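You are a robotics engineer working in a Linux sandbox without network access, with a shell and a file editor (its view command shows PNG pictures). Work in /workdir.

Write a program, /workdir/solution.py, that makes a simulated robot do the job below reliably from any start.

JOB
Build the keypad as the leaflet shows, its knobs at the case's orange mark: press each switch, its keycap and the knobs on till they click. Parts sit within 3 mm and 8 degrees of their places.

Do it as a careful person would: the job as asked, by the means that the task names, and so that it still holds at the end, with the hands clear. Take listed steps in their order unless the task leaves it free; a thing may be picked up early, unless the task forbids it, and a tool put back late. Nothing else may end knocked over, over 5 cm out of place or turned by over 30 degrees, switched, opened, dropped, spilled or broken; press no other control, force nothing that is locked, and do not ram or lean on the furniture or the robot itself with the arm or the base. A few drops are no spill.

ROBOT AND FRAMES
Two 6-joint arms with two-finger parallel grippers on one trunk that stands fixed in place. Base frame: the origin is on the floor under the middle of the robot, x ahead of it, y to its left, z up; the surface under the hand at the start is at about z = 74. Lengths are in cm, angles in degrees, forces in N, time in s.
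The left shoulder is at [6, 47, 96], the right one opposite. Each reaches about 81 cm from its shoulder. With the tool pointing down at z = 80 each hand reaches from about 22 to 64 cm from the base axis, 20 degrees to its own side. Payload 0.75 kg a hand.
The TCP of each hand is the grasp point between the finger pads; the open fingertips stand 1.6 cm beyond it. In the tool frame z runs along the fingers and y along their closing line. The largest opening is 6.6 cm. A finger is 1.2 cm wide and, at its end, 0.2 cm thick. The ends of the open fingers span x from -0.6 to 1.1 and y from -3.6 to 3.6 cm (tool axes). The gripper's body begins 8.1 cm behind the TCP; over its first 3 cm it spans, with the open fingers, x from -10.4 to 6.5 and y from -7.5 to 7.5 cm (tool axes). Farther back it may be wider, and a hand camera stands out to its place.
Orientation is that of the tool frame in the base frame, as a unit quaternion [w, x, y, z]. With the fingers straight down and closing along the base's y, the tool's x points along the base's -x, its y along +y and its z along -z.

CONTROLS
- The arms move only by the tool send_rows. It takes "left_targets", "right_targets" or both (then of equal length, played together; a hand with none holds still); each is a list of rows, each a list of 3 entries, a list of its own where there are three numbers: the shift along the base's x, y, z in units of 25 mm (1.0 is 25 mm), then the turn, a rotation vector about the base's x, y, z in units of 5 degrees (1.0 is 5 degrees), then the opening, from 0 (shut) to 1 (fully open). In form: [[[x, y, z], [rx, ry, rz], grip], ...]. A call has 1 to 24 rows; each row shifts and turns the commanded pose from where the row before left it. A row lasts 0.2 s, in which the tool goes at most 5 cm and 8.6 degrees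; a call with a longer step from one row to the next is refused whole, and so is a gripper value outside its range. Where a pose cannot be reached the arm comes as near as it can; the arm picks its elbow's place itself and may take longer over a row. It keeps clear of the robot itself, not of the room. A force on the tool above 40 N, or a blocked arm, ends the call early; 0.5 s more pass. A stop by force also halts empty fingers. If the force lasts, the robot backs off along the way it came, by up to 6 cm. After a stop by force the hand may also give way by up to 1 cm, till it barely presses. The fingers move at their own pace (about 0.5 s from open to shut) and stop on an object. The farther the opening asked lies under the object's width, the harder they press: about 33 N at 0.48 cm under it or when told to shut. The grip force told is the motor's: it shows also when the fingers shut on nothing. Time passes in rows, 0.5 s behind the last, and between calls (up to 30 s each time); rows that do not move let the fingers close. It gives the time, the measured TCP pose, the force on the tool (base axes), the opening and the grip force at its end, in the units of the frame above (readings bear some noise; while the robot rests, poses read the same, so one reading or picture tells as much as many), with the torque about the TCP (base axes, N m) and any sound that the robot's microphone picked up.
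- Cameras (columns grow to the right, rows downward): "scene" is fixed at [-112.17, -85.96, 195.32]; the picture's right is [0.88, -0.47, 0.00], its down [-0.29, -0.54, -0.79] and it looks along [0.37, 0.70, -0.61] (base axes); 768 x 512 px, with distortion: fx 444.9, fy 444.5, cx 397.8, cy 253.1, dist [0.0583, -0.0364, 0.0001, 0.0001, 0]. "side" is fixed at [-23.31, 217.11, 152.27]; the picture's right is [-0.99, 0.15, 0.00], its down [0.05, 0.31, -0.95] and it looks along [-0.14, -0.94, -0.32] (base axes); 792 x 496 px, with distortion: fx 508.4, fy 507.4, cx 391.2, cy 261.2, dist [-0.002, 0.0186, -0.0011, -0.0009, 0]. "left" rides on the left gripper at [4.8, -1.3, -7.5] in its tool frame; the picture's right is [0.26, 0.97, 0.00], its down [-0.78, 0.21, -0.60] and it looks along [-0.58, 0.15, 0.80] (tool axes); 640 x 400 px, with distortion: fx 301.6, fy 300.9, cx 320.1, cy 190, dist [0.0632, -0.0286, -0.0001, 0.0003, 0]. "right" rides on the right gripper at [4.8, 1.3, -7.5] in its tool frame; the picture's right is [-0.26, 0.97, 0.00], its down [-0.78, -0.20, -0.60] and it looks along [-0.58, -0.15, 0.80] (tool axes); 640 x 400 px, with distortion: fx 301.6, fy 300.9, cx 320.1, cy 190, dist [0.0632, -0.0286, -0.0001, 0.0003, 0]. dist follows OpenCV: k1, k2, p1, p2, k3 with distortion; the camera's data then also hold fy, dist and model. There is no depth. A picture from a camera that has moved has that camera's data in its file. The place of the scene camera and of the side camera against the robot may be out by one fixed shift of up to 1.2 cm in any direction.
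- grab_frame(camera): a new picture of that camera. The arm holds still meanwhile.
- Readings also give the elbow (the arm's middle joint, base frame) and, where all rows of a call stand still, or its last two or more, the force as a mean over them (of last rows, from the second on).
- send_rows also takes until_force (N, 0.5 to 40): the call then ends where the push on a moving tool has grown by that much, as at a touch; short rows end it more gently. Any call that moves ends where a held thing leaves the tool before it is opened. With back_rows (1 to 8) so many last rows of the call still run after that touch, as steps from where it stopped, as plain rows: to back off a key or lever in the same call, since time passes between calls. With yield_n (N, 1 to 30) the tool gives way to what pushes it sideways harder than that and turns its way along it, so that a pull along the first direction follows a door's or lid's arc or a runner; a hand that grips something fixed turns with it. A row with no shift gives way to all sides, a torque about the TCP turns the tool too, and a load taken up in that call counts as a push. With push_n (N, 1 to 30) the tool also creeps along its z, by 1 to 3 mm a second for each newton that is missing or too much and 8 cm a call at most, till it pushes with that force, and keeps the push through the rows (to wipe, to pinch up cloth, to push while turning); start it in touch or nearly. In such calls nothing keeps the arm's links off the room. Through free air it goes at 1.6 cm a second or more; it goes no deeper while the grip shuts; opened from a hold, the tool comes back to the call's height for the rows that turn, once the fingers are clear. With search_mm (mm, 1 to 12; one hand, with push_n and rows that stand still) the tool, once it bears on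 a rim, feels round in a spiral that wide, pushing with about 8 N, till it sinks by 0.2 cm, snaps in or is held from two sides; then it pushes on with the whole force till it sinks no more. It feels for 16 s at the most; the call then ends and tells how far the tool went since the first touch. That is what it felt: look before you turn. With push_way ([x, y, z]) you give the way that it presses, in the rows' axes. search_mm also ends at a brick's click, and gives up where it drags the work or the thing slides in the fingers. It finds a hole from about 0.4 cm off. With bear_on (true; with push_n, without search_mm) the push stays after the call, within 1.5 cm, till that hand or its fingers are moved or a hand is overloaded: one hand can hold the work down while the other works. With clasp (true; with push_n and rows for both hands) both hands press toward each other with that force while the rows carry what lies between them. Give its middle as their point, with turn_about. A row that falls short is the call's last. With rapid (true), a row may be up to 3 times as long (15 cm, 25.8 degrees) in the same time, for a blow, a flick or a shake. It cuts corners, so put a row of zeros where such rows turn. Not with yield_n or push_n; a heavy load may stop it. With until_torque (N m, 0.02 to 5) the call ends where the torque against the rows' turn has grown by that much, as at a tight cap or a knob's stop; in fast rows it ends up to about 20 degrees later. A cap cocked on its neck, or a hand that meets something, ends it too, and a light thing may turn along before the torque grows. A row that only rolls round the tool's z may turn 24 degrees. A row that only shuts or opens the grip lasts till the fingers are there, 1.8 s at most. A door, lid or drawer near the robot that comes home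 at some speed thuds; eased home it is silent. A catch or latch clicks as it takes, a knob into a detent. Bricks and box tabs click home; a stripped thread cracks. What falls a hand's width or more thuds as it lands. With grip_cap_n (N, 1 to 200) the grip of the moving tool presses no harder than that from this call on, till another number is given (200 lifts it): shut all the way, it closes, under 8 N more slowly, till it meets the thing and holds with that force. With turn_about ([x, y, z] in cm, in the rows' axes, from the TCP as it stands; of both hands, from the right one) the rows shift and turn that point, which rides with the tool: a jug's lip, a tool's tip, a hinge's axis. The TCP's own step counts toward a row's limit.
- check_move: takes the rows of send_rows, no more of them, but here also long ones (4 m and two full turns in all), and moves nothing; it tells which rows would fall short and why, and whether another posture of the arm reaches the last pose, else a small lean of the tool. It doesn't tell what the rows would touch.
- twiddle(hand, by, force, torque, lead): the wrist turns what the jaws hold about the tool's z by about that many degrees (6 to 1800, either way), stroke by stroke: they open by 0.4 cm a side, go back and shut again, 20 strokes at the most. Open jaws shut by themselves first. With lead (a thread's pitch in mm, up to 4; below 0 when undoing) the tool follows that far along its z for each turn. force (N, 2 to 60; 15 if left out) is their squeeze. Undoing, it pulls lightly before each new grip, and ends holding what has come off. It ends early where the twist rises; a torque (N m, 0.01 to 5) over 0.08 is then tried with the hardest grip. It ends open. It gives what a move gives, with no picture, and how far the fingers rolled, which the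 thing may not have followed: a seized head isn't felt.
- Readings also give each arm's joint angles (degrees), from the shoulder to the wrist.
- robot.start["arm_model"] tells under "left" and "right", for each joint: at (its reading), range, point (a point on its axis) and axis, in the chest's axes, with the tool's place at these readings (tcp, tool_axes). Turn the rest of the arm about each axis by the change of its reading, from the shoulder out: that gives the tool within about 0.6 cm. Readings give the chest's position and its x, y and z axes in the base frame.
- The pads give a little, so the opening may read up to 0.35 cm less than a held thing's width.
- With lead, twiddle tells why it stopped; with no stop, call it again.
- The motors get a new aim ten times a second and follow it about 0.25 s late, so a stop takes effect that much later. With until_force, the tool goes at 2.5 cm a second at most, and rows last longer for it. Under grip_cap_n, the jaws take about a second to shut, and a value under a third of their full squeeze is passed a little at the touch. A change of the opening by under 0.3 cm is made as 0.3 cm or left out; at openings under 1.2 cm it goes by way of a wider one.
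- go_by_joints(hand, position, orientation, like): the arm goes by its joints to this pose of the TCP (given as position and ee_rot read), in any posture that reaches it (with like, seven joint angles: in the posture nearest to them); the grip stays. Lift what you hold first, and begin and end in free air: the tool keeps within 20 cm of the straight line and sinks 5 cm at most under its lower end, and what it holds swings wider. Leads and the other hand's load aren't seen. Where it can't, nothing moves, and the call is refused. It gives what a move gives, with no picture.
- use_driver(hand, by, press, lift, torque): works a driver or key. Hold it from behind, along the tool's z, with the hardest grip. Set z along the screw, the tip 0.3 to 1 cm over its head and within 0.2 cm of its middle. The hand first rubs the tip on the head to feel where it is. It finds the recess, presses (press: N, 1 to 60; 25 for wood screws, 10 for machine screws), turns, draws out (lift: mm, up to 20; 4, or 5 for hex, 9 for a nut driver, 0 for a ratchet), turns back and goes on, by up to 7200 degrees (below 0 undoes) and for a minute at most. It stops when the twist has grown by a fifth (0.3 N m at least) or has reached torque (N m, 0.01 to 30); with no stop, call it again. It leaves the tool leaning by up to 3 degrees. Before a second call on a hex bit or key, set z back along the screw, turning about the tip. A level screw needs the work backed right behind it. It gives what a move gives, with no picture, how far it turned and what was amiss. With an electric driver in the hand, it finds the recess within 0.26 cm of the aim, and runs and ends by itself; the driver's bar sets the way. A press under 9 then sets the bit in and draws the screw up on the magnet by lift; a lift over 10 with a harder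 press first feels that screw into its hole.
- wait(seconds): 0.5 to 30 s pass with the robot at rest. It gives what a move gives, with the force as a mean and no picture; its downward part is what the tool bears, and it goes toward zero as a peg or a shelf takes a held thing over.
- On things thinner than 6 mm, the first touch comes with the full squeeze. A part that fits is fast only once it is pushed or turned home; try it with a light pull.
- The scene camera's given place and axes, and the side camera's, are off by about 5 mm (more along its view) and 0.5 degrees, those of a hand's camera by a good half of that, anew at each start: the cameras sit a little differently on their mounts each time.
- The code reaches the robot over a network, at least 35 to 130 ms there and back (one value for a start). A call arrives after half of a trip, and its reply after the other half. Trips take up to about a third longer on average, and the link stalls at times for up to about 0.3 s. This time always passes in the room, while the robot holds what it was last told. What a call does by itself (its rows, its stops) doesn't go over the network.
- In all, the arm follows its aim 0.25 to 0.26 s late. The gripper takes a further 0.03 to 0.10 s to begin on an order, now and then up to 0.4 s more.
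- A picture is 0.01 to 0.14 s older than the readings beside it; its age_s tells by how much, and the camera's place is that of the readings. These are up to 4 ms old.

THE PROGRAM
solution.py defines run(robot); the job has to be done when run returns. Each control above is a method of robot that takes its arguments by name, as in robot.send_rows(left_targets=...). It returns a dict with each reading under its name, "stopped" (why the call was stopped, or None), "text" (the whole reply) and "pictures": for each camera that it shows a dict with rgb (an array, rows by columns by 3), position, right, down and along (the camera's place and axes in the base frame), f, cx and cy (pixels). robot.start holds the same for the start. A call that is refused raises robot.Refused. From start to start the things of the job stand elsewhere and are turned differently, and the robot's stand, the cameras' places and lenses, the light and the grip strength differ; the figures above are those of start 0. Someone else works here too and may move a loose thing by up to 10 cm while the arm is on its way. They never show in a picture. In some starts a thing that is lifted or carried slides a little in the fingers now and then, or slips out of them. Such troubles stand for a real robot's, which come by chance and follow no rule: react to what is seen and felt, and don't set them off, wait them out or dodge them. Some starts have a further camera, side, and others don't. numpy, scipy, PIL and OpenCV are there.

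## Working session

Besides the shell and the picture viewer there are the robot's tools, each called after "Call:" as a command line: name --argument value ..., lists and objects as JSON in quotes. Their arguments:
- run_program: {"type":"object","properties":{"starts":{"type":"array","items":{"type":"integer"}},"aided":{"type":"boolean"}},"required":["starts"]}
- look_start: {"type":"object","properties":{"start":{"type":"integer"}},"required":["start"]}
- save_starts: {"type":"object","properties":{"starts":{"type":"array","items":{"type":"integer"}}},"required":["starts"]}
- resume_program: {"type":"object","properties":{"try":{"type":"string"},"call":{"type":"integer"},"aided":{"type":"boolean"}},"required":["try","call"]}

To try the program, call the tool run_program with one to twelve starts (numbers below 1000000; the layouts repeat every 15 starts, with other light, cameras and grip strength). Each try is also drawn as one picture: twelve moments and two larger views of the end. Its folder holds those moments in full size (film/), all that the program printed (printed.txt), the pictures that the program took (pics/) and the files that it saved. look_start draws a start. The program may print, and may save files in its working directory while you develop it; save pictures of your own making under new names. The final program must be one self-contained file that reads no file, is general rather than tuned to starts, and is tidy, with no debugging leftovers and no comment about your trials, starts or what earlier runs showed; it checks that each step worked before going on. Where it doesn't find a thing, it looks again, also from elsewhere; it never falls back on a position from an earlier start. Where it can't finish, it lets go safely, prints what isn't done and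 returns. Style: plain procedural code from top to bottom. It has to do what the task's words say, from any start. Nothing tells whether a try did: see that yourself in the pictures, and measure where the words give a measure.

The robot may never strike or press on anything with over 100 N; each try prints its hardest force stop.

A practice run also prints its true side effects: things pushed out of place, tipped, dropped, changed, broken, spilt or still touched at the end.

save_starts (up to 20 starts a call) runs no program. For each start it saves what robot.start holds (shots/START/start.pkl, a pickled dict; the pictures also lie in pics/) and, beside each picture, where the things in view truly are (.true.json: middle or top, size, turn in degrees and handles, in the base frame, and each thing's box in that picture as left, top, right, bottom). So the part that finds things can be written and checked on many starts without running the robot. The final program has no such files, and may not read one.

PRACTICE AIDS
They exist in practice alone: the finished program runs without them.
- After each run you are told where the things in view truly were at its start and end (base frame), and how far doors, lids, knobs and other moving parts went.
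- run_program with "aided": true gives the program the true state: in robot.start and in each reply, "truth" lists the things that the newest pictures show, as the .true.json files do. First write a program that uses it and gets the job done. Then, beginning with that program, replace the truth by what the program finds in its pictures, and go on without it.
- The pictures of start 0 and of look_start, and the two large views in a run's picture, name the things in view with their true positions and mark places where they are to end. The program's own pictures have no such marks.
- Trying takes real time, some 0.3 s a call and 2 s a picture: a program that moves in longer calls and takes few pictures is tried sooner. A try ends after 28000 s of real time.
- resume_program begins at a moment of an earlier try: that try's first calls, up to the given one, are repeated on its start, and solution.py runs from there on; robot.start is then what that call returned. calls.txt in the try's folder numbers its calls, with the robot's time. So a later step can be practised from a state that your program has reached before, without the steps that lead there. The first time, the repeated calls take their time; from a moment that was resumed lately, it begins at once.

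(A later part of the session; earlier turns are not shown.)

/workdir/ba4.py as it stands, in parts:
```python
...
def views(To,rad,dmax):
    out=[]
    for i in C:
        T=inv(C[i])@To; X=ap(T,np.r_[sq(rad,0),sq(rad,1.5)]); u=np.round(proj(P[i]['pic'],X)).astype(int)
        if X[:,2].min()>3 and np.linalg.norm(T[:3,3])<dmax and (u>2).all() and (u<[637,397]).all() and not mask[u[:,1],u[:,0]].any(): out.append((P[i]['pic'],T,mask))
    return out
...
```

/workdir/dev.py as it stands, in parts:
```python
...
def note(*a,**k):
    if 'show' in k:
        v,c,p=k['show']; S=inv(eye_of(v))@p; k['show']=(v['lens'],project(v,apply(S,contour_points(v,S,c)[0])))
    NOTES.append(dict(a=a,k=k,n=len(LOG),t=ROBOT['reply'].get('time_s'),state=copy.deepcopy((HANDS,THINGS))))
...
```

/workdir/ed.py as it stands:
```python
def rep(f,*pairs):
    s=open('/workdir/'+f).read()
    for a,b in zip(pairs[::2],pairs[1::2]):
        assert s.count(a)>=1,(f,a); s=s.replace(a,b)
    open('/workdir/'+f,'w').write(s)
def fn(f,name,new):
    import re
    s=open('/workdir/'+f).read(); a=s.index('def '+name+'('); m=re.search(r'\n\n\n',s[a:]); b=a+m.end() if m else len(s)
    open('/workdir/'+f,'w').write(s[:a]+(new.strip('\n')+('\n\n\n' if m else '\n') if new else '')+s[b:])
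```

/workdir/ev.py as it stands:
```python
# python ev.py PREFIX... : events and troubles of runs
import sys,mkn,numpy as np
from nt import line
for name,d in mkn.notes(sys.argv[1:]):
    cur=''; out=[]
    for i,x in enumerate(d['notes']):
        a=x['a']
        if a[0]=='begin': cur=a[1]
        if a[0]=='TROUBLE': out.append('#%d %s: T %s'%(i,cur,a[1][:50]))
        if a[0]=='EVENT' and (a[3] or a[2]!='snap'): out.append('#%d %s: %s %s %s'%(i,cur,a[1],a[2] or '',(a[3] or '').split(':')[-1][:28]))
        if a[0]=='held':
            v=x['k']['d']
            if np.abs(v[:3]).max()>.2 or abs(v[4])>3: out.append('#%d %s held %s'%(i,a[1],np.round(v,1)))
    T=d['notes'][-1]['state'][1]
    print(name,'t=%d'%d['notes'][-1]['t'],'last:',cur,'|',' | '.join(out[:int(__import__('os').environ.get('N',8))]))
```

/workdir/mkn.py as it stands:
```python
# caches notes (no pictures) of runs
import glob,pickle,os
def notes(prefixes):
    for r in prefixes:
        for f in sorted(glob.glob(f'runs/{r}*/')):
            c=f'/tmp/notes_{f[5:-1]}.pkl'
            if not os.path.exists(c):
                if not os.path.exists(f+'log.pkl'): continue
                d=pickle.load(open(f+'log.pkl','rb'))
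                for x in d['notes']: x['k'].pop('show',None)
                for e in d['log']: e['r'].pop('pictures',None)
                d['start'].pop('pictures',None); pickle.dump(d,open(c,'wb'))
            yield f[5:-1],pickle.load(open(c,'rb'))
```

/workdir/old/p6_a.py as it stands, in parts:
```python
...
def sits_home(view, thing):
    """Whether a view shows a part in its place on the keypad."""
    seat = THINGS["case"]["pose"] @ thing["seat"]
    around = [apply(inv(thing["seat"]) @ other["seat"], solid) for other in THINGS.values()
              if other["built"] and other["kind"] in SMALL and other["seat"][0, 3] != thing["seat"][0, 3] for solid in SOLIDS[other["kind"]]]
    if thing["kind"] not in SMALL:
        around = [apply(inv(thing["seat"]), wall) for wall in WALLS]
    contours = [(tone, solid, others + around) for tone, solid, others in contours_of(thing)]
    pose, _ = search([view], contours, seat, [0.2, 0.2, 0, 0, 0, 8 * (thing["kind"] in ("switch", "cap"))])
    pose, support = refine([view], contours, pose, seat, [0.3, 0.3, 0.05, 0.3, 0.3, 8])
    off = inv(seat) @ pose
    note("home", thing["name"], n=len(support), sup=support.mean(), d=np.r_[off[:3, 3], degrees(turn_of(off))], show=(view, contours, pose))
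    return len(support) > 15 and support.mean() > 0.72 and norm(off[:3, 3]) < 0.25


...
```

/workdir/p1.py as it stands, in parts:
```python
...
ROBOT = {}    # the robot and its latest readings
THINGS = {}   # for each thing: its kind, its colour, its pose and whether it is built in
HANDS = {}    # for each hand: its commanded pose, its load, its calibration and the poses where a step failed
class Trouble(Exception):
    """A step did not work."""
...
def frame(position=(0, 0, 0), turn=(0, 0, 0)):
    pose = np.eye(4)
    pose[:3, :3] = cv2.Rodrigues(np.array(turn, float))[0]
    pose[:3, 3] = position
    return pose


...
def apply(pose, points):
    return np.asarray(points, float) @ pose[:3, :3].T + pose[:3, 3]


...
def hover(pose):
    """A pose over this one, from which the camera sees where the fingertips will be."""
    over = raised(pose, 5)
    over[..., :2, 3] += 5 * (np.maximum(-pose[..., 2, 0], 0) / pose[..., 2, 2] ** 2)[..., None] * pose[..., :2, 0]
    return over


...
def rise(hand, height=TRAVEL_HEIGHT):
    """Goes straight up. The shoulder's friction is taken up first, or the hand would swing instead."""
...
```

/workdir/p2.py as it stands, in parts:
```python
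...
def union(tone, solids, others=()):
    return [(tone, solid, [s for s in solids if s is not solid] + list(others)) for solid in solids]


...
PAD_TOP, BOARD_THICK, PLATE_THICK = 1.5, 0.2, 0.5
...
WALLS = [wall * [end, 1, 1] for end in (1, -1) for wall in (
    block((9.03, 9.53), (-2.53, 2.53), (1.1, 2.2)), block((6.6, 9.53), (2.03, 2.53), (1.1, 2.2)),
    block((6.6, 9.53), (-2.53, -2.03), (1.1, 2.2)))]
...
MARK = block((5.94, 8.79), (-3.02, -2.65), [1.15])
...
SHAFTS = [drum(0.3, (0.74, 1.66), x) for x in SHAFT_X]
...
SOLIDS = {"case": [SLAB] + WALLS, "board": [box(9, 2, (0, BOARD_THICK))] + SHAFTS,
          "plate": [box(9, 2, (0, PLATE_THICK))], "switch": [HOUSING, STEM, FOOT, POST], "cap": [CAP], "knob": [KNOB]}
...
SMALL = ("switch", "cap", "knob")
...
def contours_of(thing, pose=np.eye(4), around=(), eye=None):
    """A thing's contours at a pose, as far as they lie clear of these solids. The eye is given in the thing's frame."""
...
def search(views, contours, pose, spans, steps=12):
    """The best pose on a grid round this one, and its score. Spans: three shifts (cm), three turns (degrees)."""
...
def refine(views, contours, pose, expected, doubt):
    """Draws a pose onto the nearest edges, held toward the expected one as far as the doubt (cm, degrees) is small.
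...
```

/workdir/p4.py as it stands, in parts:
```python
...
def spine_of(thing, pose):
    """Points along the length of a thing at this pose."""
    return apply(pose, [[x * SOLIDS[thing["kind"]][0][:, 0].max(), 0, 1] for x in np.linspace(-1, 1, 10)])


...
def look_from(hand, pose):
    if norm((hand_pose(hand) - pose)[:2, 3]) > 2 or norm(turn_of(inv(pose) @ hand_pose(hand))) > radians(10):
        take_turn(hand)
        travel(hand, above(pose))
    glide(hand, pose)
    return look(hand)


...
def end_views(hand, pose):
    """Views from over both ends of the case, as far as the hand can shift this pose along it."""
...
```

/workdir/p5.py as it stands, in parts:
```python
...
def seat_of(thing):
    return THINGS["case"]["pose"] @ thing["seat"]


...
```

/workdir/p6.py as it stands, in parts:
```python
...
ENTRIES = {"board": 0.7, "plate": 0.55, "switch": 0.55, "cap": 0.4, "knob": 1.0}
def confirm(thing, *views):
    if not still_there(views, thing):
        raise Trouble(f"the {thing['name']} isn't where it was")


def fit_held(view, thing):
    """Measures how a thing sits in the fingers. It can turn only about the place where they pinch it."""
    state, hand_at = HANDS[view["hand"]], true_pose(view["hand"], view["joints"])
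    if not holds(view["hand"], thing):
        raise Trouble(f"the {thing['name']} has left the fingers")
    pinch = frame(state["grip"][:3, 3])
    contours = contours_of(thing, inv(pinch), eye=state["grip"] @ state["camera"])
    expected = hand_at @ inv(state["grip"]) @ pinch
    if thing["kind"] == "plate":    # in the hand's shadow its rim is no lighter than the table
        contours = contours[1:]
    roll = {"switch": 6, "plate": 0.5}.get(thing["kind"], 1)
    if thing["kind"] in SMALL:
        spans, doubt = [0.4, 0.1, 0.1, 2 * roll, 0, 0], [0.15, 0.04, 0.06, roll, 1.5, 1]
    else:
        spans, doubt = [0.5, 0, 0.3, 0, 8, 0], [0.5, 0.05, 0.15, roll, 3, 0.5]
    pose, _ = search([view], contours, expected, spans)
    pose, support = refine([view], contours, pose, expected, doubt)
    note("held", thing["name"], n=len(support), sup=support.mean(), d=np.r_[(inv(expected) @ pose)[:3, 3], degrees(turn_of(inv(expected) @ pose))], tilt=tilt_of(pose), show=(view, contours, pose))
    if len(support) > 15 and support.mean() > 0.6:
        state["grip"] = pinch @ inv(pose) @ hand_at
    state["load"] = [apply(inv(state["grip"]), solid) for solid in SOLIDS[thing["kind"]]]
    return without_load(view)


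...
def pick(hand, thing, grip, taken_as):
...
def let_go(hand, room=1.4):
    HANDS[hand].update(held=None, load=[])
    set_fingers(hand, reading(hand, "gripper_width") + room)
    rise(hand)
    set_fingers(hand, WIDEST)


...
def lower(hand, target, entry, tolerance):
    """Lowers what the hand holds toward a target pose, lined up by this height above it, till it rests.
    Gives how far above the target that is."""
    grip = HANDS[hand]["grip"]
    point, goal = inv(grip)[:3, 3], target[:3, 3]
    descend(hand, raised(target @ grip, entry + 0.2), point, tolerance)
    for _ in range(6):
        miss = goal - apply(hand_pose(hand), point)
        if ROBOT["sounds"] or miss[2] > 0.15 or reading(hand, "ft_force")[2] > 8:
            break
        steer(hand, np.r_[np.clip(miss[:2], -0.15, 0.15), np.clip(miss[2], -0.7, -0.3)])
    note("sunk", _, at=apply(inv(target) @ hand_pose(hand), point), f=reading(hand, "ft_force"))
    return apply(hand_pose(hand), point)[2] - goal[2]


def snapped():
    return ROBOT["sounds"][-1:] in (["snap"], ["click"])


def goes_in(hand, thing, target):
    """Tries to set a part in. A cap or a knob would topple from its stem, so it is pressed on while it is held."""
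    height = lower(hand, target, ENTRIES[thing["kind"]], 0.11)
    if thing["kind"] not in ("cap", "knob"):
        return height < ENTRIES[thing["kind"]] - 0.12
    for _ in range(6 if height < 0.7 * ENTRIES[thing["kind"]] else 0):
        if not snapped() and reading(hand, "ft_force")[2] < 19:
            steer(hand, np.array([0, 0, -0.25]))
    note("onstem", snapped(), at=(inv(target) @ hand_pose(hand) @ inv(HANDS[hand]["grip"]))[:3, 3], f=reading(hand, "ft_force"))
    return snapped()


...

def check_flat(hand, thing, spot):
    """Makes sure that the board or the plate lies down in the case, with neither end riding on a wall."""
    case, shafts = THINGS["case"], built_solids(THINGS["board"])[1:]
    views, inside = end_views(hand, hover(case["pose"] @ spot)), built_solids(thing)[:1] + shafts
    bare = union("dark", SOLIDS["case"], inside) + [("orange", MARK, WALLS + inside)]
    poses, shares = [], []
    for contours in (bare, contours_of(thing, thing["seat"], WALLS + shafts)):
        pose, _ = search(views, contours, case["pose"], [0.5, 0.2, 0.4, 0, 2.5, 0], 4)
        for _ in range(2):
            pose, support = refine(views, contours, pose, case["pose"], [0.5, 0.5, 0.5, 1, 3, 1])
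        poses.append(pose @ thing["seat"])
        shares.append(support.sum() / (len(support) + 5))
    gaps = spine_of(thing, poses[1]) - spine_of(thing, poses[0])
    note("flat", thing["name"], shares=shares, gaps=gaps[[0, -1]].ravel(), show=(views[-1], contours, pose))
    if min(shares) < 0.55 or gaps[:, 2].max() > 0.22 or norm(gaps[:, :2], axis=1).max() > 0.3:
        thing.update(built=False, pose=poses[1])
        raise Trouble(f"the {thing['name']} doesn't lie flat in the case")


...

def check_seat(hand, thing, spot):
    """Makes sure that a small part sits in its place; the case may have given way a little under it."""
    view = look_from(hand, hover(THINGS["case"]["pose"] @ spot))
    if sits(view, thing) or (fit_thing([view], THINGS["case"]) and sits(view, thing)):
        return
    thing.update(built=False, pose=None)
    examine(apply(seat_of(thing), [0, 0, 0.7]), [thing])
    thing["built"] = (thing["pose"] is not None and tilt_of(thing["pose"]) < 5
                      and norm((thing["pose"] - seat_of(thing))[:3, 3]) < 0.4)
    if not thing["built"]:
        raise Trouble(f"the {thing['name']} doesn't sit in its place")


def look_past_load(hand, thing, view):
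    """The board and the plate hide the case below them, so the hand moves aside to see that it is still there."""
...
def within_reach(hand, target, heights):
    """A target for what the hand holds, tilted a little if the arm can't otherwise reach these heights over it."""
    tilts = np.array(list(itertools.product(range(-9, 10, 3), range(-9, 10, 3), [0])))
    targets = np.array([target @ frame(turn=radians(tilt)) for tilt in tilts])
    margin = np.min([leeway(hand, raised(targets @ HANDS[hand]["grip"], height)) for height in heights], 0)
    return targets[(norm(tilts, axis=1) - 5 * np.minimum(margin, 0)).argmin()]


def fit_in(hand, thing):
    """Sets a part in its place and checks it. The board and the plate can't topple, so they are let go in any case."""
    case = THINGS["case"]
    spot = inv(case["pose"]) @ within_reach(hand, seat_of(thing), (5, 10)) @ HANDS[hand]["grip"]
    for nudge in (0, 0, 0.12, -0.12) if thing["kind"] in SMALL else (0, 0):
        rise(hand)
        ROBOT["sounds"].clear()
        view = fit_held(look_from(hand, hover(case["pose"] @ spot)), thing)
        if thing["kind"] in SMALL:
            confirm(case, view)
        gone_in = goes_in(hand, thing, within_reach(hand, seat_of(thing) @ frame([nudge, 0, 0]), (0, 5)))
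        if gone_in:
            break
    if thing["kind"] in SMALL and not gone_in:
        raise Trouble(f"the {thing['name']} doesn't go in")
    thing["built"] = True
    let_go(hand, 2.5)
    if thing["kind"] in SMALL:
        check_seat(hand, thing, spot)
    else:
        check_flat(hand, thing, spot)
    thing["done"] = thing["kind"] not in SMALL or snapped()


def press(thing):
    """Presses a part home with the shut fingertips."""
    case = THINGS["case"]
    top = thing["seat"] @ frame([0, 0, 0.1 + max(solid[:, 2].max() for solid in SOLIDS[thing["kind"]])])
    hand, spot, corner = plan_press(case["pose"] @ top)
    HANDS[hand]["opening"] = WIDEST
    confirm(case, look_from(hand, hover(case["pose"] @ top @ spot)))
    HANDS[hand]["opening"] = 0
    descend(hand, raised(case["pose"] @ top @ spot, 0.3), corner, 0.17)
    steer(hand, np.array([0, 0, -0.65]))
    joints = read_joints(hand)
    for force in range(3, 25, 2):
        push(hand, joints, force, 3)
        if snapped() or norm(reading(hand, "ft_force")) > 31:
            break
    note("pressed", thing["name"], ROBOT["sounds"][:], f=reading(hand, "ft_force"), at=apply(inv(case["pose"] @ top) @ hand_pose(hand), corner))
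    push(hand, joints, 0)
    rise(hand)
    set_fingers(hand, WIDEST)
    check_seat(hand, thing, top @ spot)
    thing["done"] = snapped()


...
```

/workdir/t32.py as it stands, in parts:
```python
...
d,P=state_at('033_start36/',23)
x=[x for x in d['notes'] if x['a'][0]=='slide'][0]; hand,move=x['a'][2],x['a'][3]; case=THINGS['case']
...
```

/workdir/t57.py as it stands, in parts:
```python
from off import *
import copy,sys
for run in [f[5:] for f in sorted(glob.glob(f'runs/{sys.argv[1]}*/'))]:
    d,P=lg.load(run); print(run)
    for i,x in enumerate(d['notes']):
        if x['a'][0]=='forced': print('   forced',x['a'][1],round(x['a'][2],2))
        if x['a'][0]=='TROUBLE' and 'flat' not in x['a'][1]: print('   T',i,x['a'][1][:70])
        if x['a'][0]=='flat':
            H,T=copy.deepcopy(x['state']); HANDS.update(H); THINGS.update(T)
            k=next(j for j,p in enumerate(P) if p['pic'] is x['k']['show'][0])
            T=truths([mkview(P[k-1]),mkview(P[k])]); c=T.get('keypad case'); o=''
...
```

```bash
cd /workdir && python - <<'E'
from ed import *
fn('p6.py','check_flat','''
def check_flat(views, thing):
    """Makes sure that the board or the plate lies down in the case, with neither end riding on a wall."""
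    case, shafts = THINGS["case"], [shaft + [0, 0, PAD_TOP] for shaft in SHAFTS]
    inside = [apply(thing["seat"], SOLIDS[thing["kind"]][0])] + shafts
    bare = union("dark", SOLIDS["case"], inside) + [("orange", MARK, WALLS + inside)]
    poses, shares = [], []
    for contours in (bare, contours_of(thing, thing["seat"], WALLS + shafts)):
        pose, _ = search(views, contours, case["pose"], [0.5, 0.2, 0.4, 0, 2.5, 0], 4)
        for _ in range(2):
            pose, support = refine(views, contours, pose, case["pose"], [0.5, 0.5, 0.5, 1, 3, 1])
        poses.append(pose @ thing["seat"])
        shares.append(support.sum() / (len(support) + 5))
    seat, thing["pose"] = poses
    gaps = spine_of(thing, thing["pose"]) - spine_of(thing, seat)
    note("flat", thing["name"], shares=shares, gaps=gaps[[0, -1]].ravel(), show=(views[-1], contours, pose))
    if min(shares) < 0.55 or gaps[:, 2].max() > 0.22 or norm(gaps[:, :2], axis=1).max() > 0.3:
        raise Trouble(f"the {thing['name']} doesn't lie flat in the case")
''')
fn('p6.py','fit_in','''
def over_seat(hand, thing):
    return hover(within_reach(hand, seat_of(thing), (5, 10)) @ HANDS[hand]["grip"])


def lay_in(hand, thing, grip):
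    """Lays the board or the plate into the case."""
    confirm(THINGS["case"], *end_views(hand, hover(seat_of(thing) @ grip)))
    look_past_load(hand, thing, pick(hand, thing, grip, thing["pose"]))
    for _ in range(2):
        rise(hand)
        fit_held(look_from(hand, over_seat(hand, thing)), thing)
        if goes_in(hand, thing, within_reach(hand, seat_of(thing), (0, 5))):
            break
    thing["pose"] = seat_of(thing)
    let_go(hand, 2.5)
    check_flat(end_views(hand, over_seat(hand, thing)), thing)
    thing.update(built=True, done=True)


def fit_in(hand, thing):
    """Sets the small part that the hand holds on its place."""
    for nudge in (0, 0, 0.12, -0.12):
        rise(hand)
        confirm(THINGS["case"], fit_held(look_from(hand, over_seat(hand, thing)), thing))
        if goes_in(hand, thing, within_reach(hand, seat_of(thing) @ frame([nudge, 0, 0]), (0, 5))):
            break
    else:
        raise Trouble(f"the {thing['name']} doesn't go in")
    thing["built"] = True
    let_go(hand, 2.5)
    check_seat(look_from(hand, over_seat(hand, thing)), thing)
    thing["done"] = snapped()
''')
rep('p6.py','''def check_seat(hand, thing, spot):
    """Makes sure that a small part sits in its place; the case may have given way a little under it."""
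    view = look_from(hand, hover(THINGS["case"]["pose"] @ spot))
''','''def check_seat(view, thing):
    """Makes sure that a small part sits in its place; the case may have given way a little under it."""
''','check_seat(hand, thing, top @ spot)','check_seat(look_from(hand, hover(case["pose"] @ top @ spot)), thing)',
'''    height = lower(hand, target, ENTRIES''','''    ROBOT["sounds"].clear()
    height = lower(hand, target, ENTRIES''',
'''    if thing["kind"] in SMALL:
        pick(hand, thing, grip, taken_as)
    else:
        confirm(case, *end_views(hand, hover(seat @ grip)))
        look_past_load(hand, thing, pick(hand, thing, grip, taken_as))
    fit_in(hand, thing)''','''    if thing["kind"] not in SMALL:
        return lay_in(hand, thing, grip)
    pick(hand, thing, grip, taken_as)
    fit_in(hand, thing)''')
E
grep -n 'sounds' p?.py | grep -v note
```

```text
p1.py:178:    ROBOT["sounds"] += re.findall("snap|click|pop", reply.get("heard") or "")
p6.py:96:        if ROBOT["sounds"] or miss[2] > 0.15 or reading(hand, "ft_force")[2] > 8:
p6.py:104:    return ROBOT["sounds"][-1:] in (["snap"], ["click"])
p6.py:109:    ROBOT["sounds"].clear()
p6.py:366:    ROBOT.update(robot=robot, reply=robot.start, sounds=[], stands=[], hand="right", rounds=0)
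```

```bash
cd /workdir && python - <<'E'
from ed import *
rep('p6.py','''    ROBOT["sounds"].clear()
    height = lower(''','''    height = lower(''','''    point, goal = inv(grip)[:3, 3], target[:3, 3]
''','''    point, goal = inv(grip)[:3, 3], target[:3, 3]
    ROBOT["sounds"].clear()
''')
E
sh mkf; awk 'length>120' solution.py; python -m pyflakes solution.py 2>/dev/null; sh mk; python -c "import solution"; df -h . | tail -1
```

```text
/dev/vda        252G   15G   67G  18% /
```

Call:
run_program --starts '[124,117,127,128,129,130,131,132,133,134]' --aided true

```text
start 124: the program ran to its end; ended at 1598 s after 1014 calls; force stops 0; side effects: none; picture: runs/049_start124/film.png
truly, at the start (base frame, cm): keypad case middle [53.2, 1.1, 75.1], turned -19.0 degrees; keypad board middle [48.3, 23.0, 76.7], turned -123.0 degrees; switch plate middle [55.0, 18.7, 76.0], turned -123.0 degrees; red key switch middle [59.7, -30.2, 75.6], turned -117.0 degrees; yellow key switch middle [64.5, -20.5, 75.6], turned -117.0 degrees; green key switch middle [58.1, -33.4, 75.6], turned -117.0 degrees; blue key switch middle [62.9, -23.8, 75.6], turned -117.0 degrees; purple key switch middle [61.3, -27.0, 75.6], turned -117.0 degrees; red keycap middle [48.5, -16.0, 74.5], turned -86.0 degrees; yellow keycap middle [35.3, -28.2, 74.5], turned 108.0 degrees; green keycap middle [48.0, -9.1, 74.5], turned 176.0 degrees; blue keycap middle [41.8, -38.0, 74.5], turned -159.0 degrees; purple keycap middle [43.2, -31.1, 74.5], turned -116.0 degrees; brass knob middle [48.4, -22.3, 74.8], turned -107.0 degrees; brass knob middle [41.7, -26.6, 74.8], turned -143.0 degrees; plate rest middle [51.6, 20.8, 74.9], turned -123.0 degrees
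truly, at the end (base frame, cm): keypad case middle [35.2, 1.3, 75.1], turned -32.0 degrees; keypad board middle [35.2, 1.3, 76.4], turned -32.0 degrees; switch plate middle [35.2, 1.3, 75.9], turned -32.0 degrees; red key switch middle [29.0, 5.3, 76.4], turned 58.0 degrees; yellow key switch middle [30.8, 4.1, 76.4], turned -32.0 degrees; green key switch middle [32.7, 2.9, 76.4], turned 58.0 degrees; blue key switch middle [34.6, 1.8, 76.4], turned -32.0 degrees; purple key switch middle [36.4, 0.6, 76.4], turned 148.0 degrees; red keycap middle [29.0, 5.3, 77.5], turned 58.0 degrees; yellow keycap middle [30.8, 4.1, 77.5], turned 58.0 degrees; green keycap middle [32.7, 2.9, 77.5], turned -122.0 degrees; blue keycap middle [34.6, 1.8, 77.5], turned 148.0 degrees; purple keycap middle [36.4, 0.6, 77.5], turned 148.0 degrees; brass knob middle [39.0, -1.0, 77.2], turned -20.0 degrees; brass knob middle [41.5, -2.6, 77.2], turned -19.0 degrees; gold thumb nut middle [46.0, 60.0, 74.6], turned -90.0 degrees
A step failed: the yellow switch doesn't go in
The keypad is built.
{"the yellow switch doesn't go in": 1} 440

start 117: the program ran to its end; ended at 1430 s after 892 calls; force stops 0; side effects: none; picture: runs/049_start117/film.png
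truly, at the start (base frame, cm): keypad case middle [43.1, -1.0, 75.1], turned -7.0 degrees; keypad board middle [51.2, 21.1, 76.7], turned -100.0 degrees; switch plate middle [59.0, 19.8, 76.0], turned -100.0 degrees; red key switch middle [62.5, -24.2, 75.6], turned -97.0 degrees; yellow key switch middle [63.9, -13.5, 75.6], turned -97.0 degrees; green key switch middle [62.1, -27.8, 75.6], turned -97.0 degrees; blue key switch middle [63.4, -17.1, 75.6], turned -97.0 degrees; purple key switch middle [63.0, -20.6, 75.6], turned -97.0 degrees; red keycap middle [44.8, -25.1, 74.5], turned 114.0 degrees; yellow keycap middle [55.5, -21.1, 74.5], turned 42.0 degrees; green keycap middle [57.1, -8.1, 74.5], turned -134.0 degrees; blue keycap middle [56.3, -28.2, 74.5], turned 95.0 degrees; purple keycap middle [54.6, -14.2, 74.5], turned 3.0 degrees; brass knob middle [46.5, -18.8, 74.8], turned -127.0 degrees; brass knob middle [39.3, -22.6, 74.8], turned 84.0 degrees; switch holder middle [63.0, -20.6, 74.4], turned -97.0 degrees
truly, at the end (base frame, cm): keypad case middle [34.4, -2.6, 75.1], turned -43.0 degrees; keypad board middle [34.4, -2.6, 76.4], turned -42.0 degrees; switch plate middle [34.4, -2.6, 75.9], turned -42.0 degrees; red key switch middle [28.9, 2.4, 76.4], turned 48.0 degrees; yellow key switch middle [30.6, 0.9, 76.4], turned 47.0 degrees; green key switch middle [32.2, -0.6, 76.4], turned 48.0 degrees; blue key switch middle [33.8, -2.1, 76.4], turned 48.0 degrees; purple key switch middle [35.4, -3.6, 76.4], turned -132.0 degrees; red keycap middle [28.9, 2.4, 77.5], turned 48.0 degrees; yellow keycap middle [30.6, 0.9, 77.5], turned 138.0 degrees; green keycap middle [32.2, -0.6, 77.5], turned -42.0 degrees; blue keycap middle [33.8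, -2.1, 77.5], turned -132.0 degrees; purple keycap middle [35.4, -3.6, 77.5], turned -42.0 degrees; brass knob middle [37.7, -5.6, 77.2], turned -5.0 degrees; brass knob middle [39.9, -7.6, 77.2], turned -4.0 degrees; gold thumb nut middle [46.0, 60.0, 74.6], turned -90.0 degrees
A step failed: the purple switch isn't where it was
The keypad is built.
{"the purple switch isn't where it was": 1} 447

start 127: the program ran to its end; ended at 1422 s after 851 calls; force stops 0; side effects: none; picture: runs/049_start127/film.png
truly, at the start (base frame, cm): keypad case middle [51.0, 18.0, 75.1], turned 89.0 degrees; keypad board middle [46.5, 42.3, 76.7], turned -97.0 degrees; switch plate middle [54.4, 41.4, 76.0], turned -97.0 degrees; red key switch middle [58.1, -2.1, 75.6], turned -96.0 degrees; yellow key switch middle [59.2, 8.6, 75.6], turned -96.0 degrees; green key switch middle [57.7, -5.7, 75.6], turned -96.0 degrees; blue key switch middle [58.8, 5.0, 75.6], turned -96.0 degrees; purple key switch middle [58.5, 1.4, 75.6], turned -96.0 degrees; red keycap middle [45.1, -2.9, 74.5], turned -95.0 degrees; yellow keycap middle [36.6, -9.8, 74.5], turned -40.0 degrees; green keycap middle [40.6, 4.8, 74.5], turned 72.0 degrees; blue keycap middle [53.4, -15.4, 74.5], turned 144.0 degrees; purple keycap middle [40.9, -6.4, 74.5], turned -128.0 degrees; brass knob middle [31.3, -3.7, 74.8], turned -163.0 degrees; brass knob middle [43.6, -10.5, 74.8], turned 12.0 degrees; switch holder middle [58.5, 1.4, 74.4], turned -96.0 degrees
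truly, at the end (base frame, cm): keypad case middle [28.9, 10.4, 75.1], turned 101.0 degrees; keypad board middle [28.9, 10.4, 76.4], turned 101.0 degrees; switch plate middle [28.9, 10.4, 75.9], turned 101.0 degrees; red key switch middle [30.4, 3.1, 76.4], turned -79.0 degrees; yellow key switch middle [30.0, 5.3, 76.4], turned 10.0 degrees; green key switch middle [29.5, 7.4, 76.4], turned 12.0 degrees; blue key switch middle [29.1, 9.6, 76.4], turned 11.0 degrees; purple key switch middle [28.7, 11.7, 76.4], turned 11.0 degrees; red keycap middle [30.4, 3.1, 77.5], turned -79.0 degrees; yellow keycap middle [30.0, 5.3, 77.5], turned 101.0 degrees; green keycap middle [29.5, 7.4, 77.5], turned -169.0 degrees; blue keycap middle [29.1, 9.6, 77.5], turned -169.0 degrees; purple keycap middle [28.7, 11.7, 77.5], turned 11.0 degrees; brass knob middle [27.5, 17.6, 77.2], turned -17.0 degrees; brass knob middle [28.1, 14.7, 77.2], turned 8.0 degrees; plate rest middle [50.4, 41.9, 74.9], turned -97.0 degrees
The keypad is built.
{} 413

start 128: the program ran to its end; ended at 1619 s after 932 calls; force stops 0; side effects: none; picture: runs/049_start128/film.png
truly, at the start (base frame, cm): keypad case middle [51.7, 8.7, 75.1], turned -57.0 degrees; keypad board middle [43.8, 34.1, 76.7], turned -65.0 degrees; switch plate middle [51.0, 37.5, 76.0], turned -65.0 degrees; red key switch middle [60.0, -16.3, 75.6], turned -81.0 degrees; yellow key switch middle [58.4, -5.6, 75.6], turned -81.0 degrees; green key switch middle [60.6, -19.9, 75.6], turned -81.0 degrees; blue key switch middle [58.9, -9.2, 75.6], turned -81.0 degrees; purple key switch middle [59.5, -12.8, 75.6], turned -81.0 degrees; red keycap middle [33.4, 1.8, 74.5], turned 9.0 degrees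; yellow keycap middle [35.8, -15.0, 74.5], turned -97.0 degrees; green keycap middle [49.7, -5.5, 74.5], turned -121.0 degrees; blue keycap middle [62.0, -26.8, 74.5], turned -165.0 degrees; purple keycap middle [51.5, -22.7, 74.5], turned -97.0 degrees; brass knob middle [40.7, -8.8, 74.8], turned -166.0 degrees; brass knob middle [28.5, -16.9, 74.8], turned 129.0 degrees; plate rest middle [47.4, 35.8, 74.9], turned -65.0 degrees
truly, at the end (base frame, cm): keypad case middle [33.4, 4.8, 75.1], turned -56.0 degrees; keypad board middle [33.4, 4.9, 76.4], turned -56.0 degrees; switch plate middle [33.4, 4.9, 75.9], turned -56.0 degrees; red key switch middle [29.2, 11.0, 76.4], turned 34.0 degrees; yellow key switch middle [30.5, 9.2, 76.4], turned 34.0 degrees; green key switch middle [31.7, 7.4, 76.4], turned 34.0 degrees; blue key switch middle [32.9, 5.5, 76.4], turned 34.0 degrees; purple key switch middle [34.2, 3.7, 76.4], turned 33.0 degrees; red keycap middle [29.2, 11.0, 77.5], turned -56.0 degrees; yellow keycap middle [30.5, 9.2, 77.5], turned -146.0 degrees; green keycap middle [31.7, 7.4, 77.5], turned -56.0 degrees; blue keycap middle [32.9, 5.5, 77.5], turned -57.0 degrees; purple keycap middle [34.2, 3.7, 77.5], turned -56.0 degrees; brass knob middle [37.5, -1.3, 77.2], turned -68.0 degrees; brass knob middle [35.9, 1.2, 77.2], turned 43.0 degrees; plate rest middle [47.4, 35.8, 74.9], turned -65.0 degrees
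A step failed: the red cap isn't where it was
A step failed: the right hand can't get down to its place
The keypad is built.
{"the red cap isn't where it was": 1, "the right hand can't get down to its pla": 1} 404

start 129: the program ran to its end; ended at 1323 s after 810 calls; force stops 0; side effects: none; picture: runs/049_start129/film.png
truly, at the start (base frame, cm): keypad case middle [52.0, 4.7, 75.1], turned -131.0 degrees; keypad board middle [41.8, 28.7, 76.7], turned -93.0 degrees; switch plate middle [49.8, 28.3, 76.0], turned -93.0 degrees; red key switch middle [59.5, -25.1, 75.6], turned -90.0 degrees; yellow key switch middle [59.5, -14.3, 75.6], turned -90.0 degrees; green key switch middle [59.5, -28.7, 75.6], turned -90.0 degrees; blue key switch middle [59.5, -17.9, 75.6], turned -90.0 degrees; purple key switch middle [59.5, -21.5, 75.6], turned -90.0 degrees; red keycap middle [37.6, -12.3, 74.5], turned 46.0 degrees; yellow keycap middle [49.2, -22.4, 74.5], turned 158.0 degrees; green keycap middle [53.2, -12.6, 74.5], turned -9.0 degrees; blue keycap middle [43.8, -32.1, 74.5], turned -107.0 degrees; purple keycap middle [46.7, -7.9, 74.5], turned -127.0 degrees; brass knob middle [35.5, -2.7, 74.8], turned -130.0 degrees; brass knob middle [42.5, -12.2, 74.8], turned -166.0 degrees; plate rest middle [45.8, 28.5, 74.9], turned -93.0 degrees
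truly, at the end (base frame, cm): keypad case middle [32.8, -2.4, 75.1], turned -179.0 degrees; keypad board middle [32.8, -2.4, 76.4], turned -179.0 degrees; switch plate middle [32.8, -2.4, 75.9], turned -179.0 degrees; red key switch middle [40.2, -2.3, 76.4], turned -89.0 degrees; yellow key switch middle [38.0, -2.3, 76.4], turned -89.0 degrees; green key switch middle [35.8, -2.3, 76.4], turned -90.0 degrees; blue key switch middle [33.6, -2.4, 76.4], turned 90.0 degrees; purple key switch middle [31.4, -2.4, 76.4], turned 91.0 degrees; red keycap middle [40.2, -2.3, 77.5], turned -179.0 degrees; yellow keycap middle [38.0, -2.3, 77.5], turned -179.0 degrees; green keycap middle [35.8, -2.3, 77.5], turned -89.0 degrees; blue keycap middle [33.6, -2.4, 77.5], turned 90.0 degrees; purple keycap middle [31.4, -2.4, 77.5], turned 0.0 degrees; brass knob middle [28.4, -2.4, 77.2], turned -17.0 degrees; brass knob middle [25.4, -2.5, 77.2], turned -45.0 degrees; plate rest middle [45.8, 28.5, 74.9], turned -93.0 degrees
The keypad is built.
{} 410

start 130: the program ran to its end; ended at 1444 s after 853 calls; force stops 0; side effects: none; picture: runs/049_start130/film.png
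truly, at the start (base frame, cm): keypad case middle [46.3, 3.5, 75.1], turned 147.0 degrees; keypad board middle [52.1, 31.5, 76.7], turned -104.0 degrees; switch plate middle [59.9, 29.7, 76.0], turned -104.0 degrees; red key switch middle [62.5, -23.9, 75.6], turned -89.0 degrees; yellow key switch middle [62.2, -13.1, 75.6], turned -89.0 degrees; green key switch middle [62.5, -27.5, 75.6], turned -89.0 degrees; blue key switch middle [62.3, -16.7, 75.6], turned -89.0 degrees; purple key switch middle [62.4, -20.3, 75.6], turned -89.0 degrees; red keycap middle [56.6, -14.4, 74.5], turned -65.0 degrees; yellow keycap middle [49.5, -18.8, 74.5], turned -26.0 degrees; green keycap middle [47.2, -12.8, 74.5], turned -138.0 degrees; blue keycap middle [45.5, -31.8, 74.5], turned 161.0 degrees; purple keycap middle [51.1, -24.9, 74.5], turned 70.0 degrees; brass knob middle [56.9, -8.3, 74.8], turned -128.0 degrees; brass knob middle [44.9, -22.1, 74.8], turned 122.0 degrees; plate rest middle [56.0, 30.6, 74.9], turned -104.0 degrees
truly, at the end (base frame, cm): keypad case middle [33.5, -2.2, 75.1], turned 133.0 degrees; keypad board middle [33.5, -2.2, 76.4], turned 133.0 degrees; switch plate middle [33.5, -2.2, 75.9], turned 133.0 degrees; red key switch middle [38.6, -7.6, 76.4], turned 43.0 degrees; yellow key switch middle [37.1, -6.0, 76.4], turned 43.0 degrees; green key switch middle [35.6, -4.4, 76.4], turned 43.0 degrees; blue key switch middle [34.1, -2.8, 76.4], turned 43.0 degrees; purple key switch middle [32.6, -1.2, 76.4], turned 43.0 degrees; red keycap middle [38.6, -7.6, 77.5], turned 43.0 degrees; yellow keycap middle [37.1, -6.0, 77.5], turned 43.0 degrees; green keycap middle [35.6, -4.4, 77.5], turned 43.0 degrees; blue keycap middle [34.1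, -2.8, 77.5], turned 133.0 degrees; purple keycap middle [32.6, -1.2, 77.5], turned 133.0 degrees; brass knob middle [30.5, 1.0, 77.2], turned -25.0 degrees; brass knob middle [28.5, 3.2, 77.2], turned 15.0 degrees; lithium cell middle [53.8, 62.3, 77.6], turned -90.0 degrees
The keypad is built.
{} 415

start 131: the program ran to its end; ended at 1369 s after 817 calls; force stops 0; side effects: none; picture: runs/049_start131/film.png
truly, at the start (base frame, cm): keypad case middle [52.7, 14.5, 75.1], turned 165.0 degrees; keypad board middle [40.2, 35.2, 76.7], turned -96.0 degrees; switch plate middle [48.2, 34.3, 76.0], turned -96.0 degrees; red key switch middle [60.2, -22.4, 75.6], turned -86.0 degrees; yellow key switch middle [59.6, -11.6, 75.6], turned -86.0 degrees; green key switch middle [60.5, -26.0, 75.6], turned -86.0 degrees; blue key switch middle [59.8, -15.2, 75.6], turned -86.0 degrees; purple key switch middle [60.0, -18.8, 75.6], turned -86.0 degrees; red keycap middle [37.5, -6.9, 74.5], turned -173.0 degrees; yellow keycap middle [46.9, -19.6, 74.5], turned 107.0 degrees; green keycap middle [55.1, 5.8, 74.5], turned 128.0 degrees; blue keycap middle [61.9, -31.8, 74.5], turned 113.0 degrees; purple keycap middle [51.9, -5.2, 74.5], turned 107.0 degrees; brass knob middle [40.2, 1.7, 74.8], turned -9.0 degrees; brass knob middle [41.2, -14.3, 74.8], turned -11.0 degrees; switch holder middle [60.0, -18.8, 74.4], turned -86.0 degrees
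truly, at the end (base frame, cm): keypad case middle [29.0, 3.7, 75.1], turned -101.0 degrees; keypad board middle [29.0, 3.7, 76.4], turned -100.0 degrees; switch plate middle [29.0, 3.7, 75.9], turned -101.0 degrees; red key switch middle [30.4, 11.0, 76.4], turned -10.0 degrees; yellow key switch middle [30.0, 8.8, 76.4], turned -11.0 degrees; green key switch middle [29.6, 6.7, 76.4], turned -10.0 degrees; blue key switch middle [29.2, 4.5, 76.4], turned -10.0 degrees; purple key switch middle [28.8, 2.3, 76.4], turned -11.0 degrees; red keycap middle [30.4, 11.0, 77.5], turned -11.0 degrees; yellow keycap middle [30.0, 8.8, 77.5], turned 79.0 degrees; green keycap middle [29.6, 6.7, 77.5], turned -100.0 degrees; blue keycap middle [29.2, 4.5, 77.5], turned 169.0 degrees; purple keycap middle [28.8, 2.3, 77.5], turned 170.0 degrees; brass knob middle [27.7, -3.6, 77.2], turned -79.0 degrees; brass knob middle [28.2, -0.6, 77.2], turned 23.0 degrees; plate rest middle [44.2, 34.7, 74.9], turned -96.0 degrees
The keypad is built.
{} 427

start 132: the program ran to its end; ended at 1500 s after 951 calls; force stops 0; side effects: none; picture: runs/049_start132/film.png
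truly, at the start (base frame, cm): keypad case middle [43.1, -1.0, 75.1], turned -7.0 degrees; keypad board middle [51.2, 21.1, 76.7], turned -100.0 degrees; switch plate middle [59.0, 19.8, 76.0], turned -100.0 degrees; red key switch middle [62.5, -24.2, 75.6], turned -97.0 degrees; yellow key switch middle [63.9, -13.5, 75.6], turned -97.0 degrees; green key switch middle [62.1, -27.8, 75.6], turned -97.0 degrees; blue key switch middle [63.4, -17.1, 75.6], turned -97.0 degrees; purple key switch middle [63.0, -20.6, 75.6], turned -97.0 degrees; red keycap middle [44.8, -25.1, 74.5], turned 114.0 degrees; yellow keycap middle [55.5, -21.1, 74.5], turned 42.0 degrees; green keycap middle [57.1, -8.1, 74.5], turned -134.0 degrees; blue keycap middle [56.3, -28.2, 74.5], turned 95.0 degrees; purple keycap middle [54.6, -14.2, 74.5], turned 3.0 degrees; brass knob middle [46.5, -18.8, 74.8], turned -127.0 degrees; brass knob middle [39.3, -22.6, 74.8], turned 84.0 degrees; plate rest middle [55.1, 20.4, 74.9], turned -100.0 degrees
truly, at the end (base frame, cm): keypad case middle [36.2, -4.2, 75.1], turned -30.0 degrees; keypad board middle [36.2, -4.2, 76.4], turned -30.0 degrees; switch plate middle [36.2, -4.2, 75.9], turned -30.0 degrees; red key switch middle [29.8, -0.4, 76.4], turned 60.0 degrees; yellow key switch middle [31.7, -1.5, 76.4], turned 60.0 degrees; green key switch middle [33.6, -2.6, 76.4], turned -121.0 degrees; blue key switch middle [35.5, -3.8, 76.4], turned -30.0 degrees; purple key switch middle [37.4, -4.9, 76.4], turned -120.0 degrees; red keycap middle [29.8, -0.4, 77.5], turned 60.0 degrees; yellow keycap middle [31.7, -1.5, 77.5], turned -30.0 degrees; green keycap middle [33.6, -2.6, 77.5], turned 150.0 degrees; blue keycap middle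 [35.5, -3.8, 77.5], turned 60.0 degrees; purple keycap middle [37.4, -4.9, 77.5], turned -30.0 degrees; brass knob middle [40.0, -6.4, 77.2], turned -173.0 degrees; brass knob middle [42.6, -7.9, 77.2], turned -172.0 degrees; gold thumb nut middle [46.0, 60.0, 74.6], turned -90.0 degrees
A step failed: the board doesn't lie flat in the case
A step failed: the blue switch doesn't go in
The keypad is built.
{"the board doesn't lie flat in the case": 1, "the blue switch doesn't go in": 1} 432

start 133: the program ran to its end; ended at 1467 s after 886 calls; force stops 0; side effects: none; picture: runs/049_start133/film.png
truly, at the start (base frame, cm): keypad case middle [48.1, 13.2, 75.1], turned -157.0 degrees; keypad board middle [52.1, 35.1, 76.7], turned -83.0 degrees; switch plate middle [60.1, 36.0, 76.0], turned -83.0 degrees; red key switch middle [63.7, -23.3, 75.6], turned -80.0 degrees; green key switch middle [64.4, -26.9, 75.6], turned -80.0 degrees; purple key switch middle [63.1, -19.8, 75.6], turned -80.0 degrees; red keycap middle [46.5, -14.9, 74.5], turned -161.0 degrees; yellow keycap middle [51.8, -22.6, 74.5], turned 94.0 degrees; green keycap middle [57.1, 1.1, 74.5], turned 81.0 degrees; blue keycap middle [37.4, -26.7, 74.5], turned 109.0 degrees; purple keycap middle [56.5, -21.1, 74.5], turned -105.0 degrees; brass knob middle [40.1, -3.2, 74.8], turned 64.0 degrees; brass knob middle [36.1, -16.6, 74.8], turned 66.0 degrees; switch holder middle [63.1, -19.8, 74.4], turned -80.0 degrees
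truly, at the end (base frame, cm): keypad case middle [31.3, 0.3, 75.1], turned -98.0 degrees; keypad board middle [31.3, 0.3, 76.4], turned -98.0 degrees; switch plate middle [31.3, 0.3, 75.9], turned -98.0 degrees; yellow key switch middle [32.1, 5.4, 76.4], turned -8.0 degrees; green key switch middle [31.8, 3.3, 76.4], turned -8.0 degrees; blue key switch middle [31.4, 1.1, 76.4], turned -8.0 degrees; purple key switch middle [31.1, -1.1, 76.4], turned -9.0 degrees; red keycap middle [32.4, 7.6, 77.5], turned 171.0 degrees; yellow keycap middle [32.1, 5.4, 77.5], turned 81.0 degrees; green keycap middle [31.8, 3.3, 77.5], turned -99.0 degrees; brass knob middle [30.3, -7.0, 77.2], turned 71.0 degrees; brass knob middle [30.7, -4.1, 77.2], turned 102.0 degrees; plate rest middle [56.1, 35.5, 74.9], turned -83.0 degrees; gold thumb nut middle [46.0, 70.0, 74.6], turned -90.0 degrees; lithium cell middle [53.8, 67.3, 77.6], turned -90.0 degrees; lithium cell middle [59.2, 67.3, 77.6], turned -90.0 degrees
The keypad is built.
{} 458

start 134: the program ran to its end; ended at 1286 s after 782 calls; force stops 0; side effects: none; picture: runs/049_start134/film.png
truly, at the start (base frame, cm): keypad case middle [50.3, 6.9, 75.1], turned -4.0 degrees; keypad board middle [49.5, 37.1, 76.7], turned -101.0 degrees; switch plate middle [57.4, 35.6, 76.0], turned -101.0 degrees; red key switch middle [58.7, -23.5, 75.6], turned -80.0 degrees; yellow key switch middle [56.9, -12.8, 75.6], turned -80.0 degrees; green key switch middle [59.3, -27.0, 75.6], turned -80.0 degrees; blue key switch middle [57.5, -16.4, 75.6], turned -80.0 degrees; purple key switch middle [58.1, -19.9, 75.6], turned -80.0 degrees; red keycap middle [43.3, -2.7, 74.5], turned -167.0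 degrees; yellow keycap middle [43.8, -24.5, 74.5], turned 1.0 degrees; green keycap middle [52.7, -3.9, 74.5], turned 38.0 degrees; blue keycap middle [62.2, -35.4, 74.5], turned 27.0 degrees; purple keycap middle [50.2, -18.8, 74.5], turned 77.0 degrees; brass knob middle [49.5, -13.9, 74.8], turned 172.0 degrees; brass knob middle [40.9, -9.1, 74.8], turned 175.0 degrees; switch holder middle [58.1, -19.9, 74.4], turned -80.0 degrees
truly, at the end (base frame, cm): keypad case middle [30.6, 0.4, 75.1], turned 91.0 degrees; keypad board middle [30.6, 0.4, 76.4], turned 91.0 degrees; switch plate middle [30.6, 0.4, 75.9], turned 91.0 degrees; red key switch middle [30.8, -7.0, 76.4], turned 1.0 degrees; yellow key switch middle [30.7, -4.8, 76.4], turned -178.0 degrees; green key switch middle [30.7, -2.6, 76.4], turned -179.0 degrees; blue key switch middle [30.6, -0.4, 76.4], turned 1.0 degrees; purple key switch middle [30.6, 1.8, 76.4], turned 2.0 degrees; red keycap middle [30.8, -7.0, 77.5], turned 92.0 degrees; yellow keycap middle [30.7, -4.8, 77.5], turned 91.0 degrees; green keycap middle [30.7, -2.6, 77.5], turned 91.0 degrees; blue keycap middle [30.6, -0.4, 77.5], turned 92.0 degrees; purple keycap middle [30.6, 1.8, 77.5], turned 91.0 degrees; brass knob middle [30.5, 4.8, 77.2], turned -112.0 degrees; brass knob middle [30.4, 7.8, 77.2], turned 147.0 degrees; plate rest middle [53.4, 36.4, 74.9], turned -101.0 degrees
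The keypad is built.
{} 434
```

```bash
cd /workdir && N=6 python ev.py 049 | cut -c1-420; python t57.py 049_start132 | cut -c1-110; python nt.py 049_start117/ 'purple switch' | cut -c1-150 | head; python nt.py 049_start132/ 'board|sunk|case|descend' 26 52 | cut -c1-150; python - <<'E'
import mkn,numpy as np
F=[np.linalg.norm(x['k']['f']) for n,d in mkn.notes(['049']) for x in d['notes'] if x['a'][0] in('pressed','onstem','sunk')]
print(len(F),np.percentile(F,[50,90,100]))
E
```

```text
049_start117 t=1424 last: outer knob | #130 purple switch: T the purple switch isn't where it was
049_start124 t=1590 last: outer knob | #51 board held [-0.  -0.  -0.2 -0.2  3.7 -0.2] | #119 yellow switch: T the yellow switch doesn't go in
049_start127 t=1415 last: outer knob | #66 red switch held [ 0.2 -0.   0.   3.8 -0.8  0.4] | #105 green switch held [ 0.2  0.  -0.   2.2 -0.2  0.1] | #137 purple switch held [ 0.2 -0.   0.   0.3  0.3 -0.1]
049_start128 t=1612 last: outer knob | #23 board: T the red cap isn't where it was | #101 yellow switch held [-0.2  0.   0.  -0.7 -0.4  0. ] | #102 yellow switch held [-0.2 -0.   0.   6.  -0.5  0.1] | #136 blue switch: T the right hand can't get down to its place
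049_start129 t=1315 last: outer knob | #34 case held [-0.2  0.  -0.  -0.4 -0.  -0.1]
049_start130 t=1436 last: outer knob | 
049_start131 t=1362 last: outer knob | #223 outer knob held [-0.4  0.   0.  -0.3 -0.5  0. ]
049_start132 t=1492 last: outer knob | #38 board: T the board doesn't lie flat in the case | #142 blue switch: T the blue switch doesn't go in
049_start133 t=1460 last: outer knob | #47 plate held [-0.1  0.  -0.2  0.1  1.2  0. ]
049_start134 t=1278 last: outer knob | 
049_start132/
   board [0.91 0.98] [-0.47  0.25 -0.15 -0.47  0.25 -0.27] true  0.00 76.4
   board [0.82 0.98] [-0.05  0.01 -0.05 -0.02  0.06 -0.25] true  0.00 76.4
   plate [0.95 0.85] [-0.04  0.03 -0.38 -0.03  0.05 -0.21] true  0.09 76.4 -0.05 75.9
   T 142 the blue switch doesn't go in
#12 c85 fit purple switch True n=78 sup=0.87 moved=[0.06 0.35 0.00] yaw=-8.03 tilt=0.00
#127 c496 begin purple switch 
#128 c496 plan purple switch 0.38 left 
#129 c503 fit purple switch False n=82 sup=0.12 moved=[0.98 -0.10 -0.00] yaw=-1.98 tilt=0.00
#130 c503 TROUBLE the purple switch isn't where it was 
#140 c567 examined purple switch 0.85 3 at=[63.16 -21.21 74.88] tilt=0.00 yaw=79.67 lift=0.02
#142 c567 plan purple switch 1.73 right 
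#143 c572 fit purple switch True n=82 sup=1.00 moved=[0.00 -0.03 -0.00] yaw=1.14 tilt=0.00
#147 c591 grip purple switch width=1.44 lean=-18.00
#148 c593 held purple switch n=56 sup=0.93 d=[-0.01 0.01 -0.01 2.33 0.30 0.40] tilt=2.60
#27 c106 plan board 0.64 left 
#28 c118 fit case True n=314 sup=0.88 moved=[-0.06 0.09 -0.16] yaw=0.07 tilt=0.12
#29 c124 fit board True n=344 sup=0.99 moved=[0.05 0.05 -0.01] yaw=-0.01 tilt=0.11
#30 c129 descend left 0 miss=[-0.02 -0.04 -0.04]
#31 c131 grip board width=3.92 lean=-12.00
#32 c133 held board n=333 sup=0.99 d=[0.04 -0.01 -0.00 -0.05 -0.14 0.33] tilt=0.63
#33 c137 fit case True n=205 sup=0.87 moved=[-0.04 -0.01 -0.09] yaw=-0.04 tilt=0.12
#34 c142 held board n=334 sup=1.00 d=[-0.01 -0.00 -0.00 -0.04 0.12 -0.00] tilt=0.35
#35 c147 descend left 0 miss=[0.05 0.02 0.05]
#36 c150 sunk 3 at=[0.06 -0.01 0.15] f=[-5.20 6.50 12.20]
#37 c163 flat board shares=[0.91 0.98] gaps=[-0.47 0.25 -0.15 -0.47 0.25 -0.27]
#38 c163 TROUBLE the board doesn't lie flat in the case 
#39 c168 plan board 24.02 right 
#40 c180 fit case True n=254 sup=0.93 moved=[-0.00 -0.04 0.03] yaw=0.04 tilt=0.08
#41 c185 fit board True n=338 sup=0.90 moved=[0.02 -0.05 0.19] yaw=-0.18 tilt=0.14
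#42 c190 descend right 0 miss=[0.02 0.02 -0.00]
#43 c192 grip board width=3.92 lean=0.00
#44 c194 held board n=331 sup=0.89 d=[-0.01 0.01 -0.03 -0.29 0.10 -0.03] tilt=0.36
#45 c198 fit case True n=145 sup=0.97 moved=[0.05 -0.03 -0.01] yaw=-0.19 tilt=0.07
#46 c202 held board n=331 sup=1.00 d=[0.02 -0.00 0.00 -0.20 -0.11 -0.01] tilt=0.42
#47 c207 descend right 0 miss=[-0.01 -0.02 -0.01]
#48 c209 sunk 2 at=[-0.01 0.05 0.30] f=[0.40 0.20 10.40]
#49 c222 flat board shares=[0.82 0.98] gaps=[-0.05 0.01 -0.05 -0.02 0.06 -0.25]
280 [13.06593791 21.95296617 32.82224855]
```

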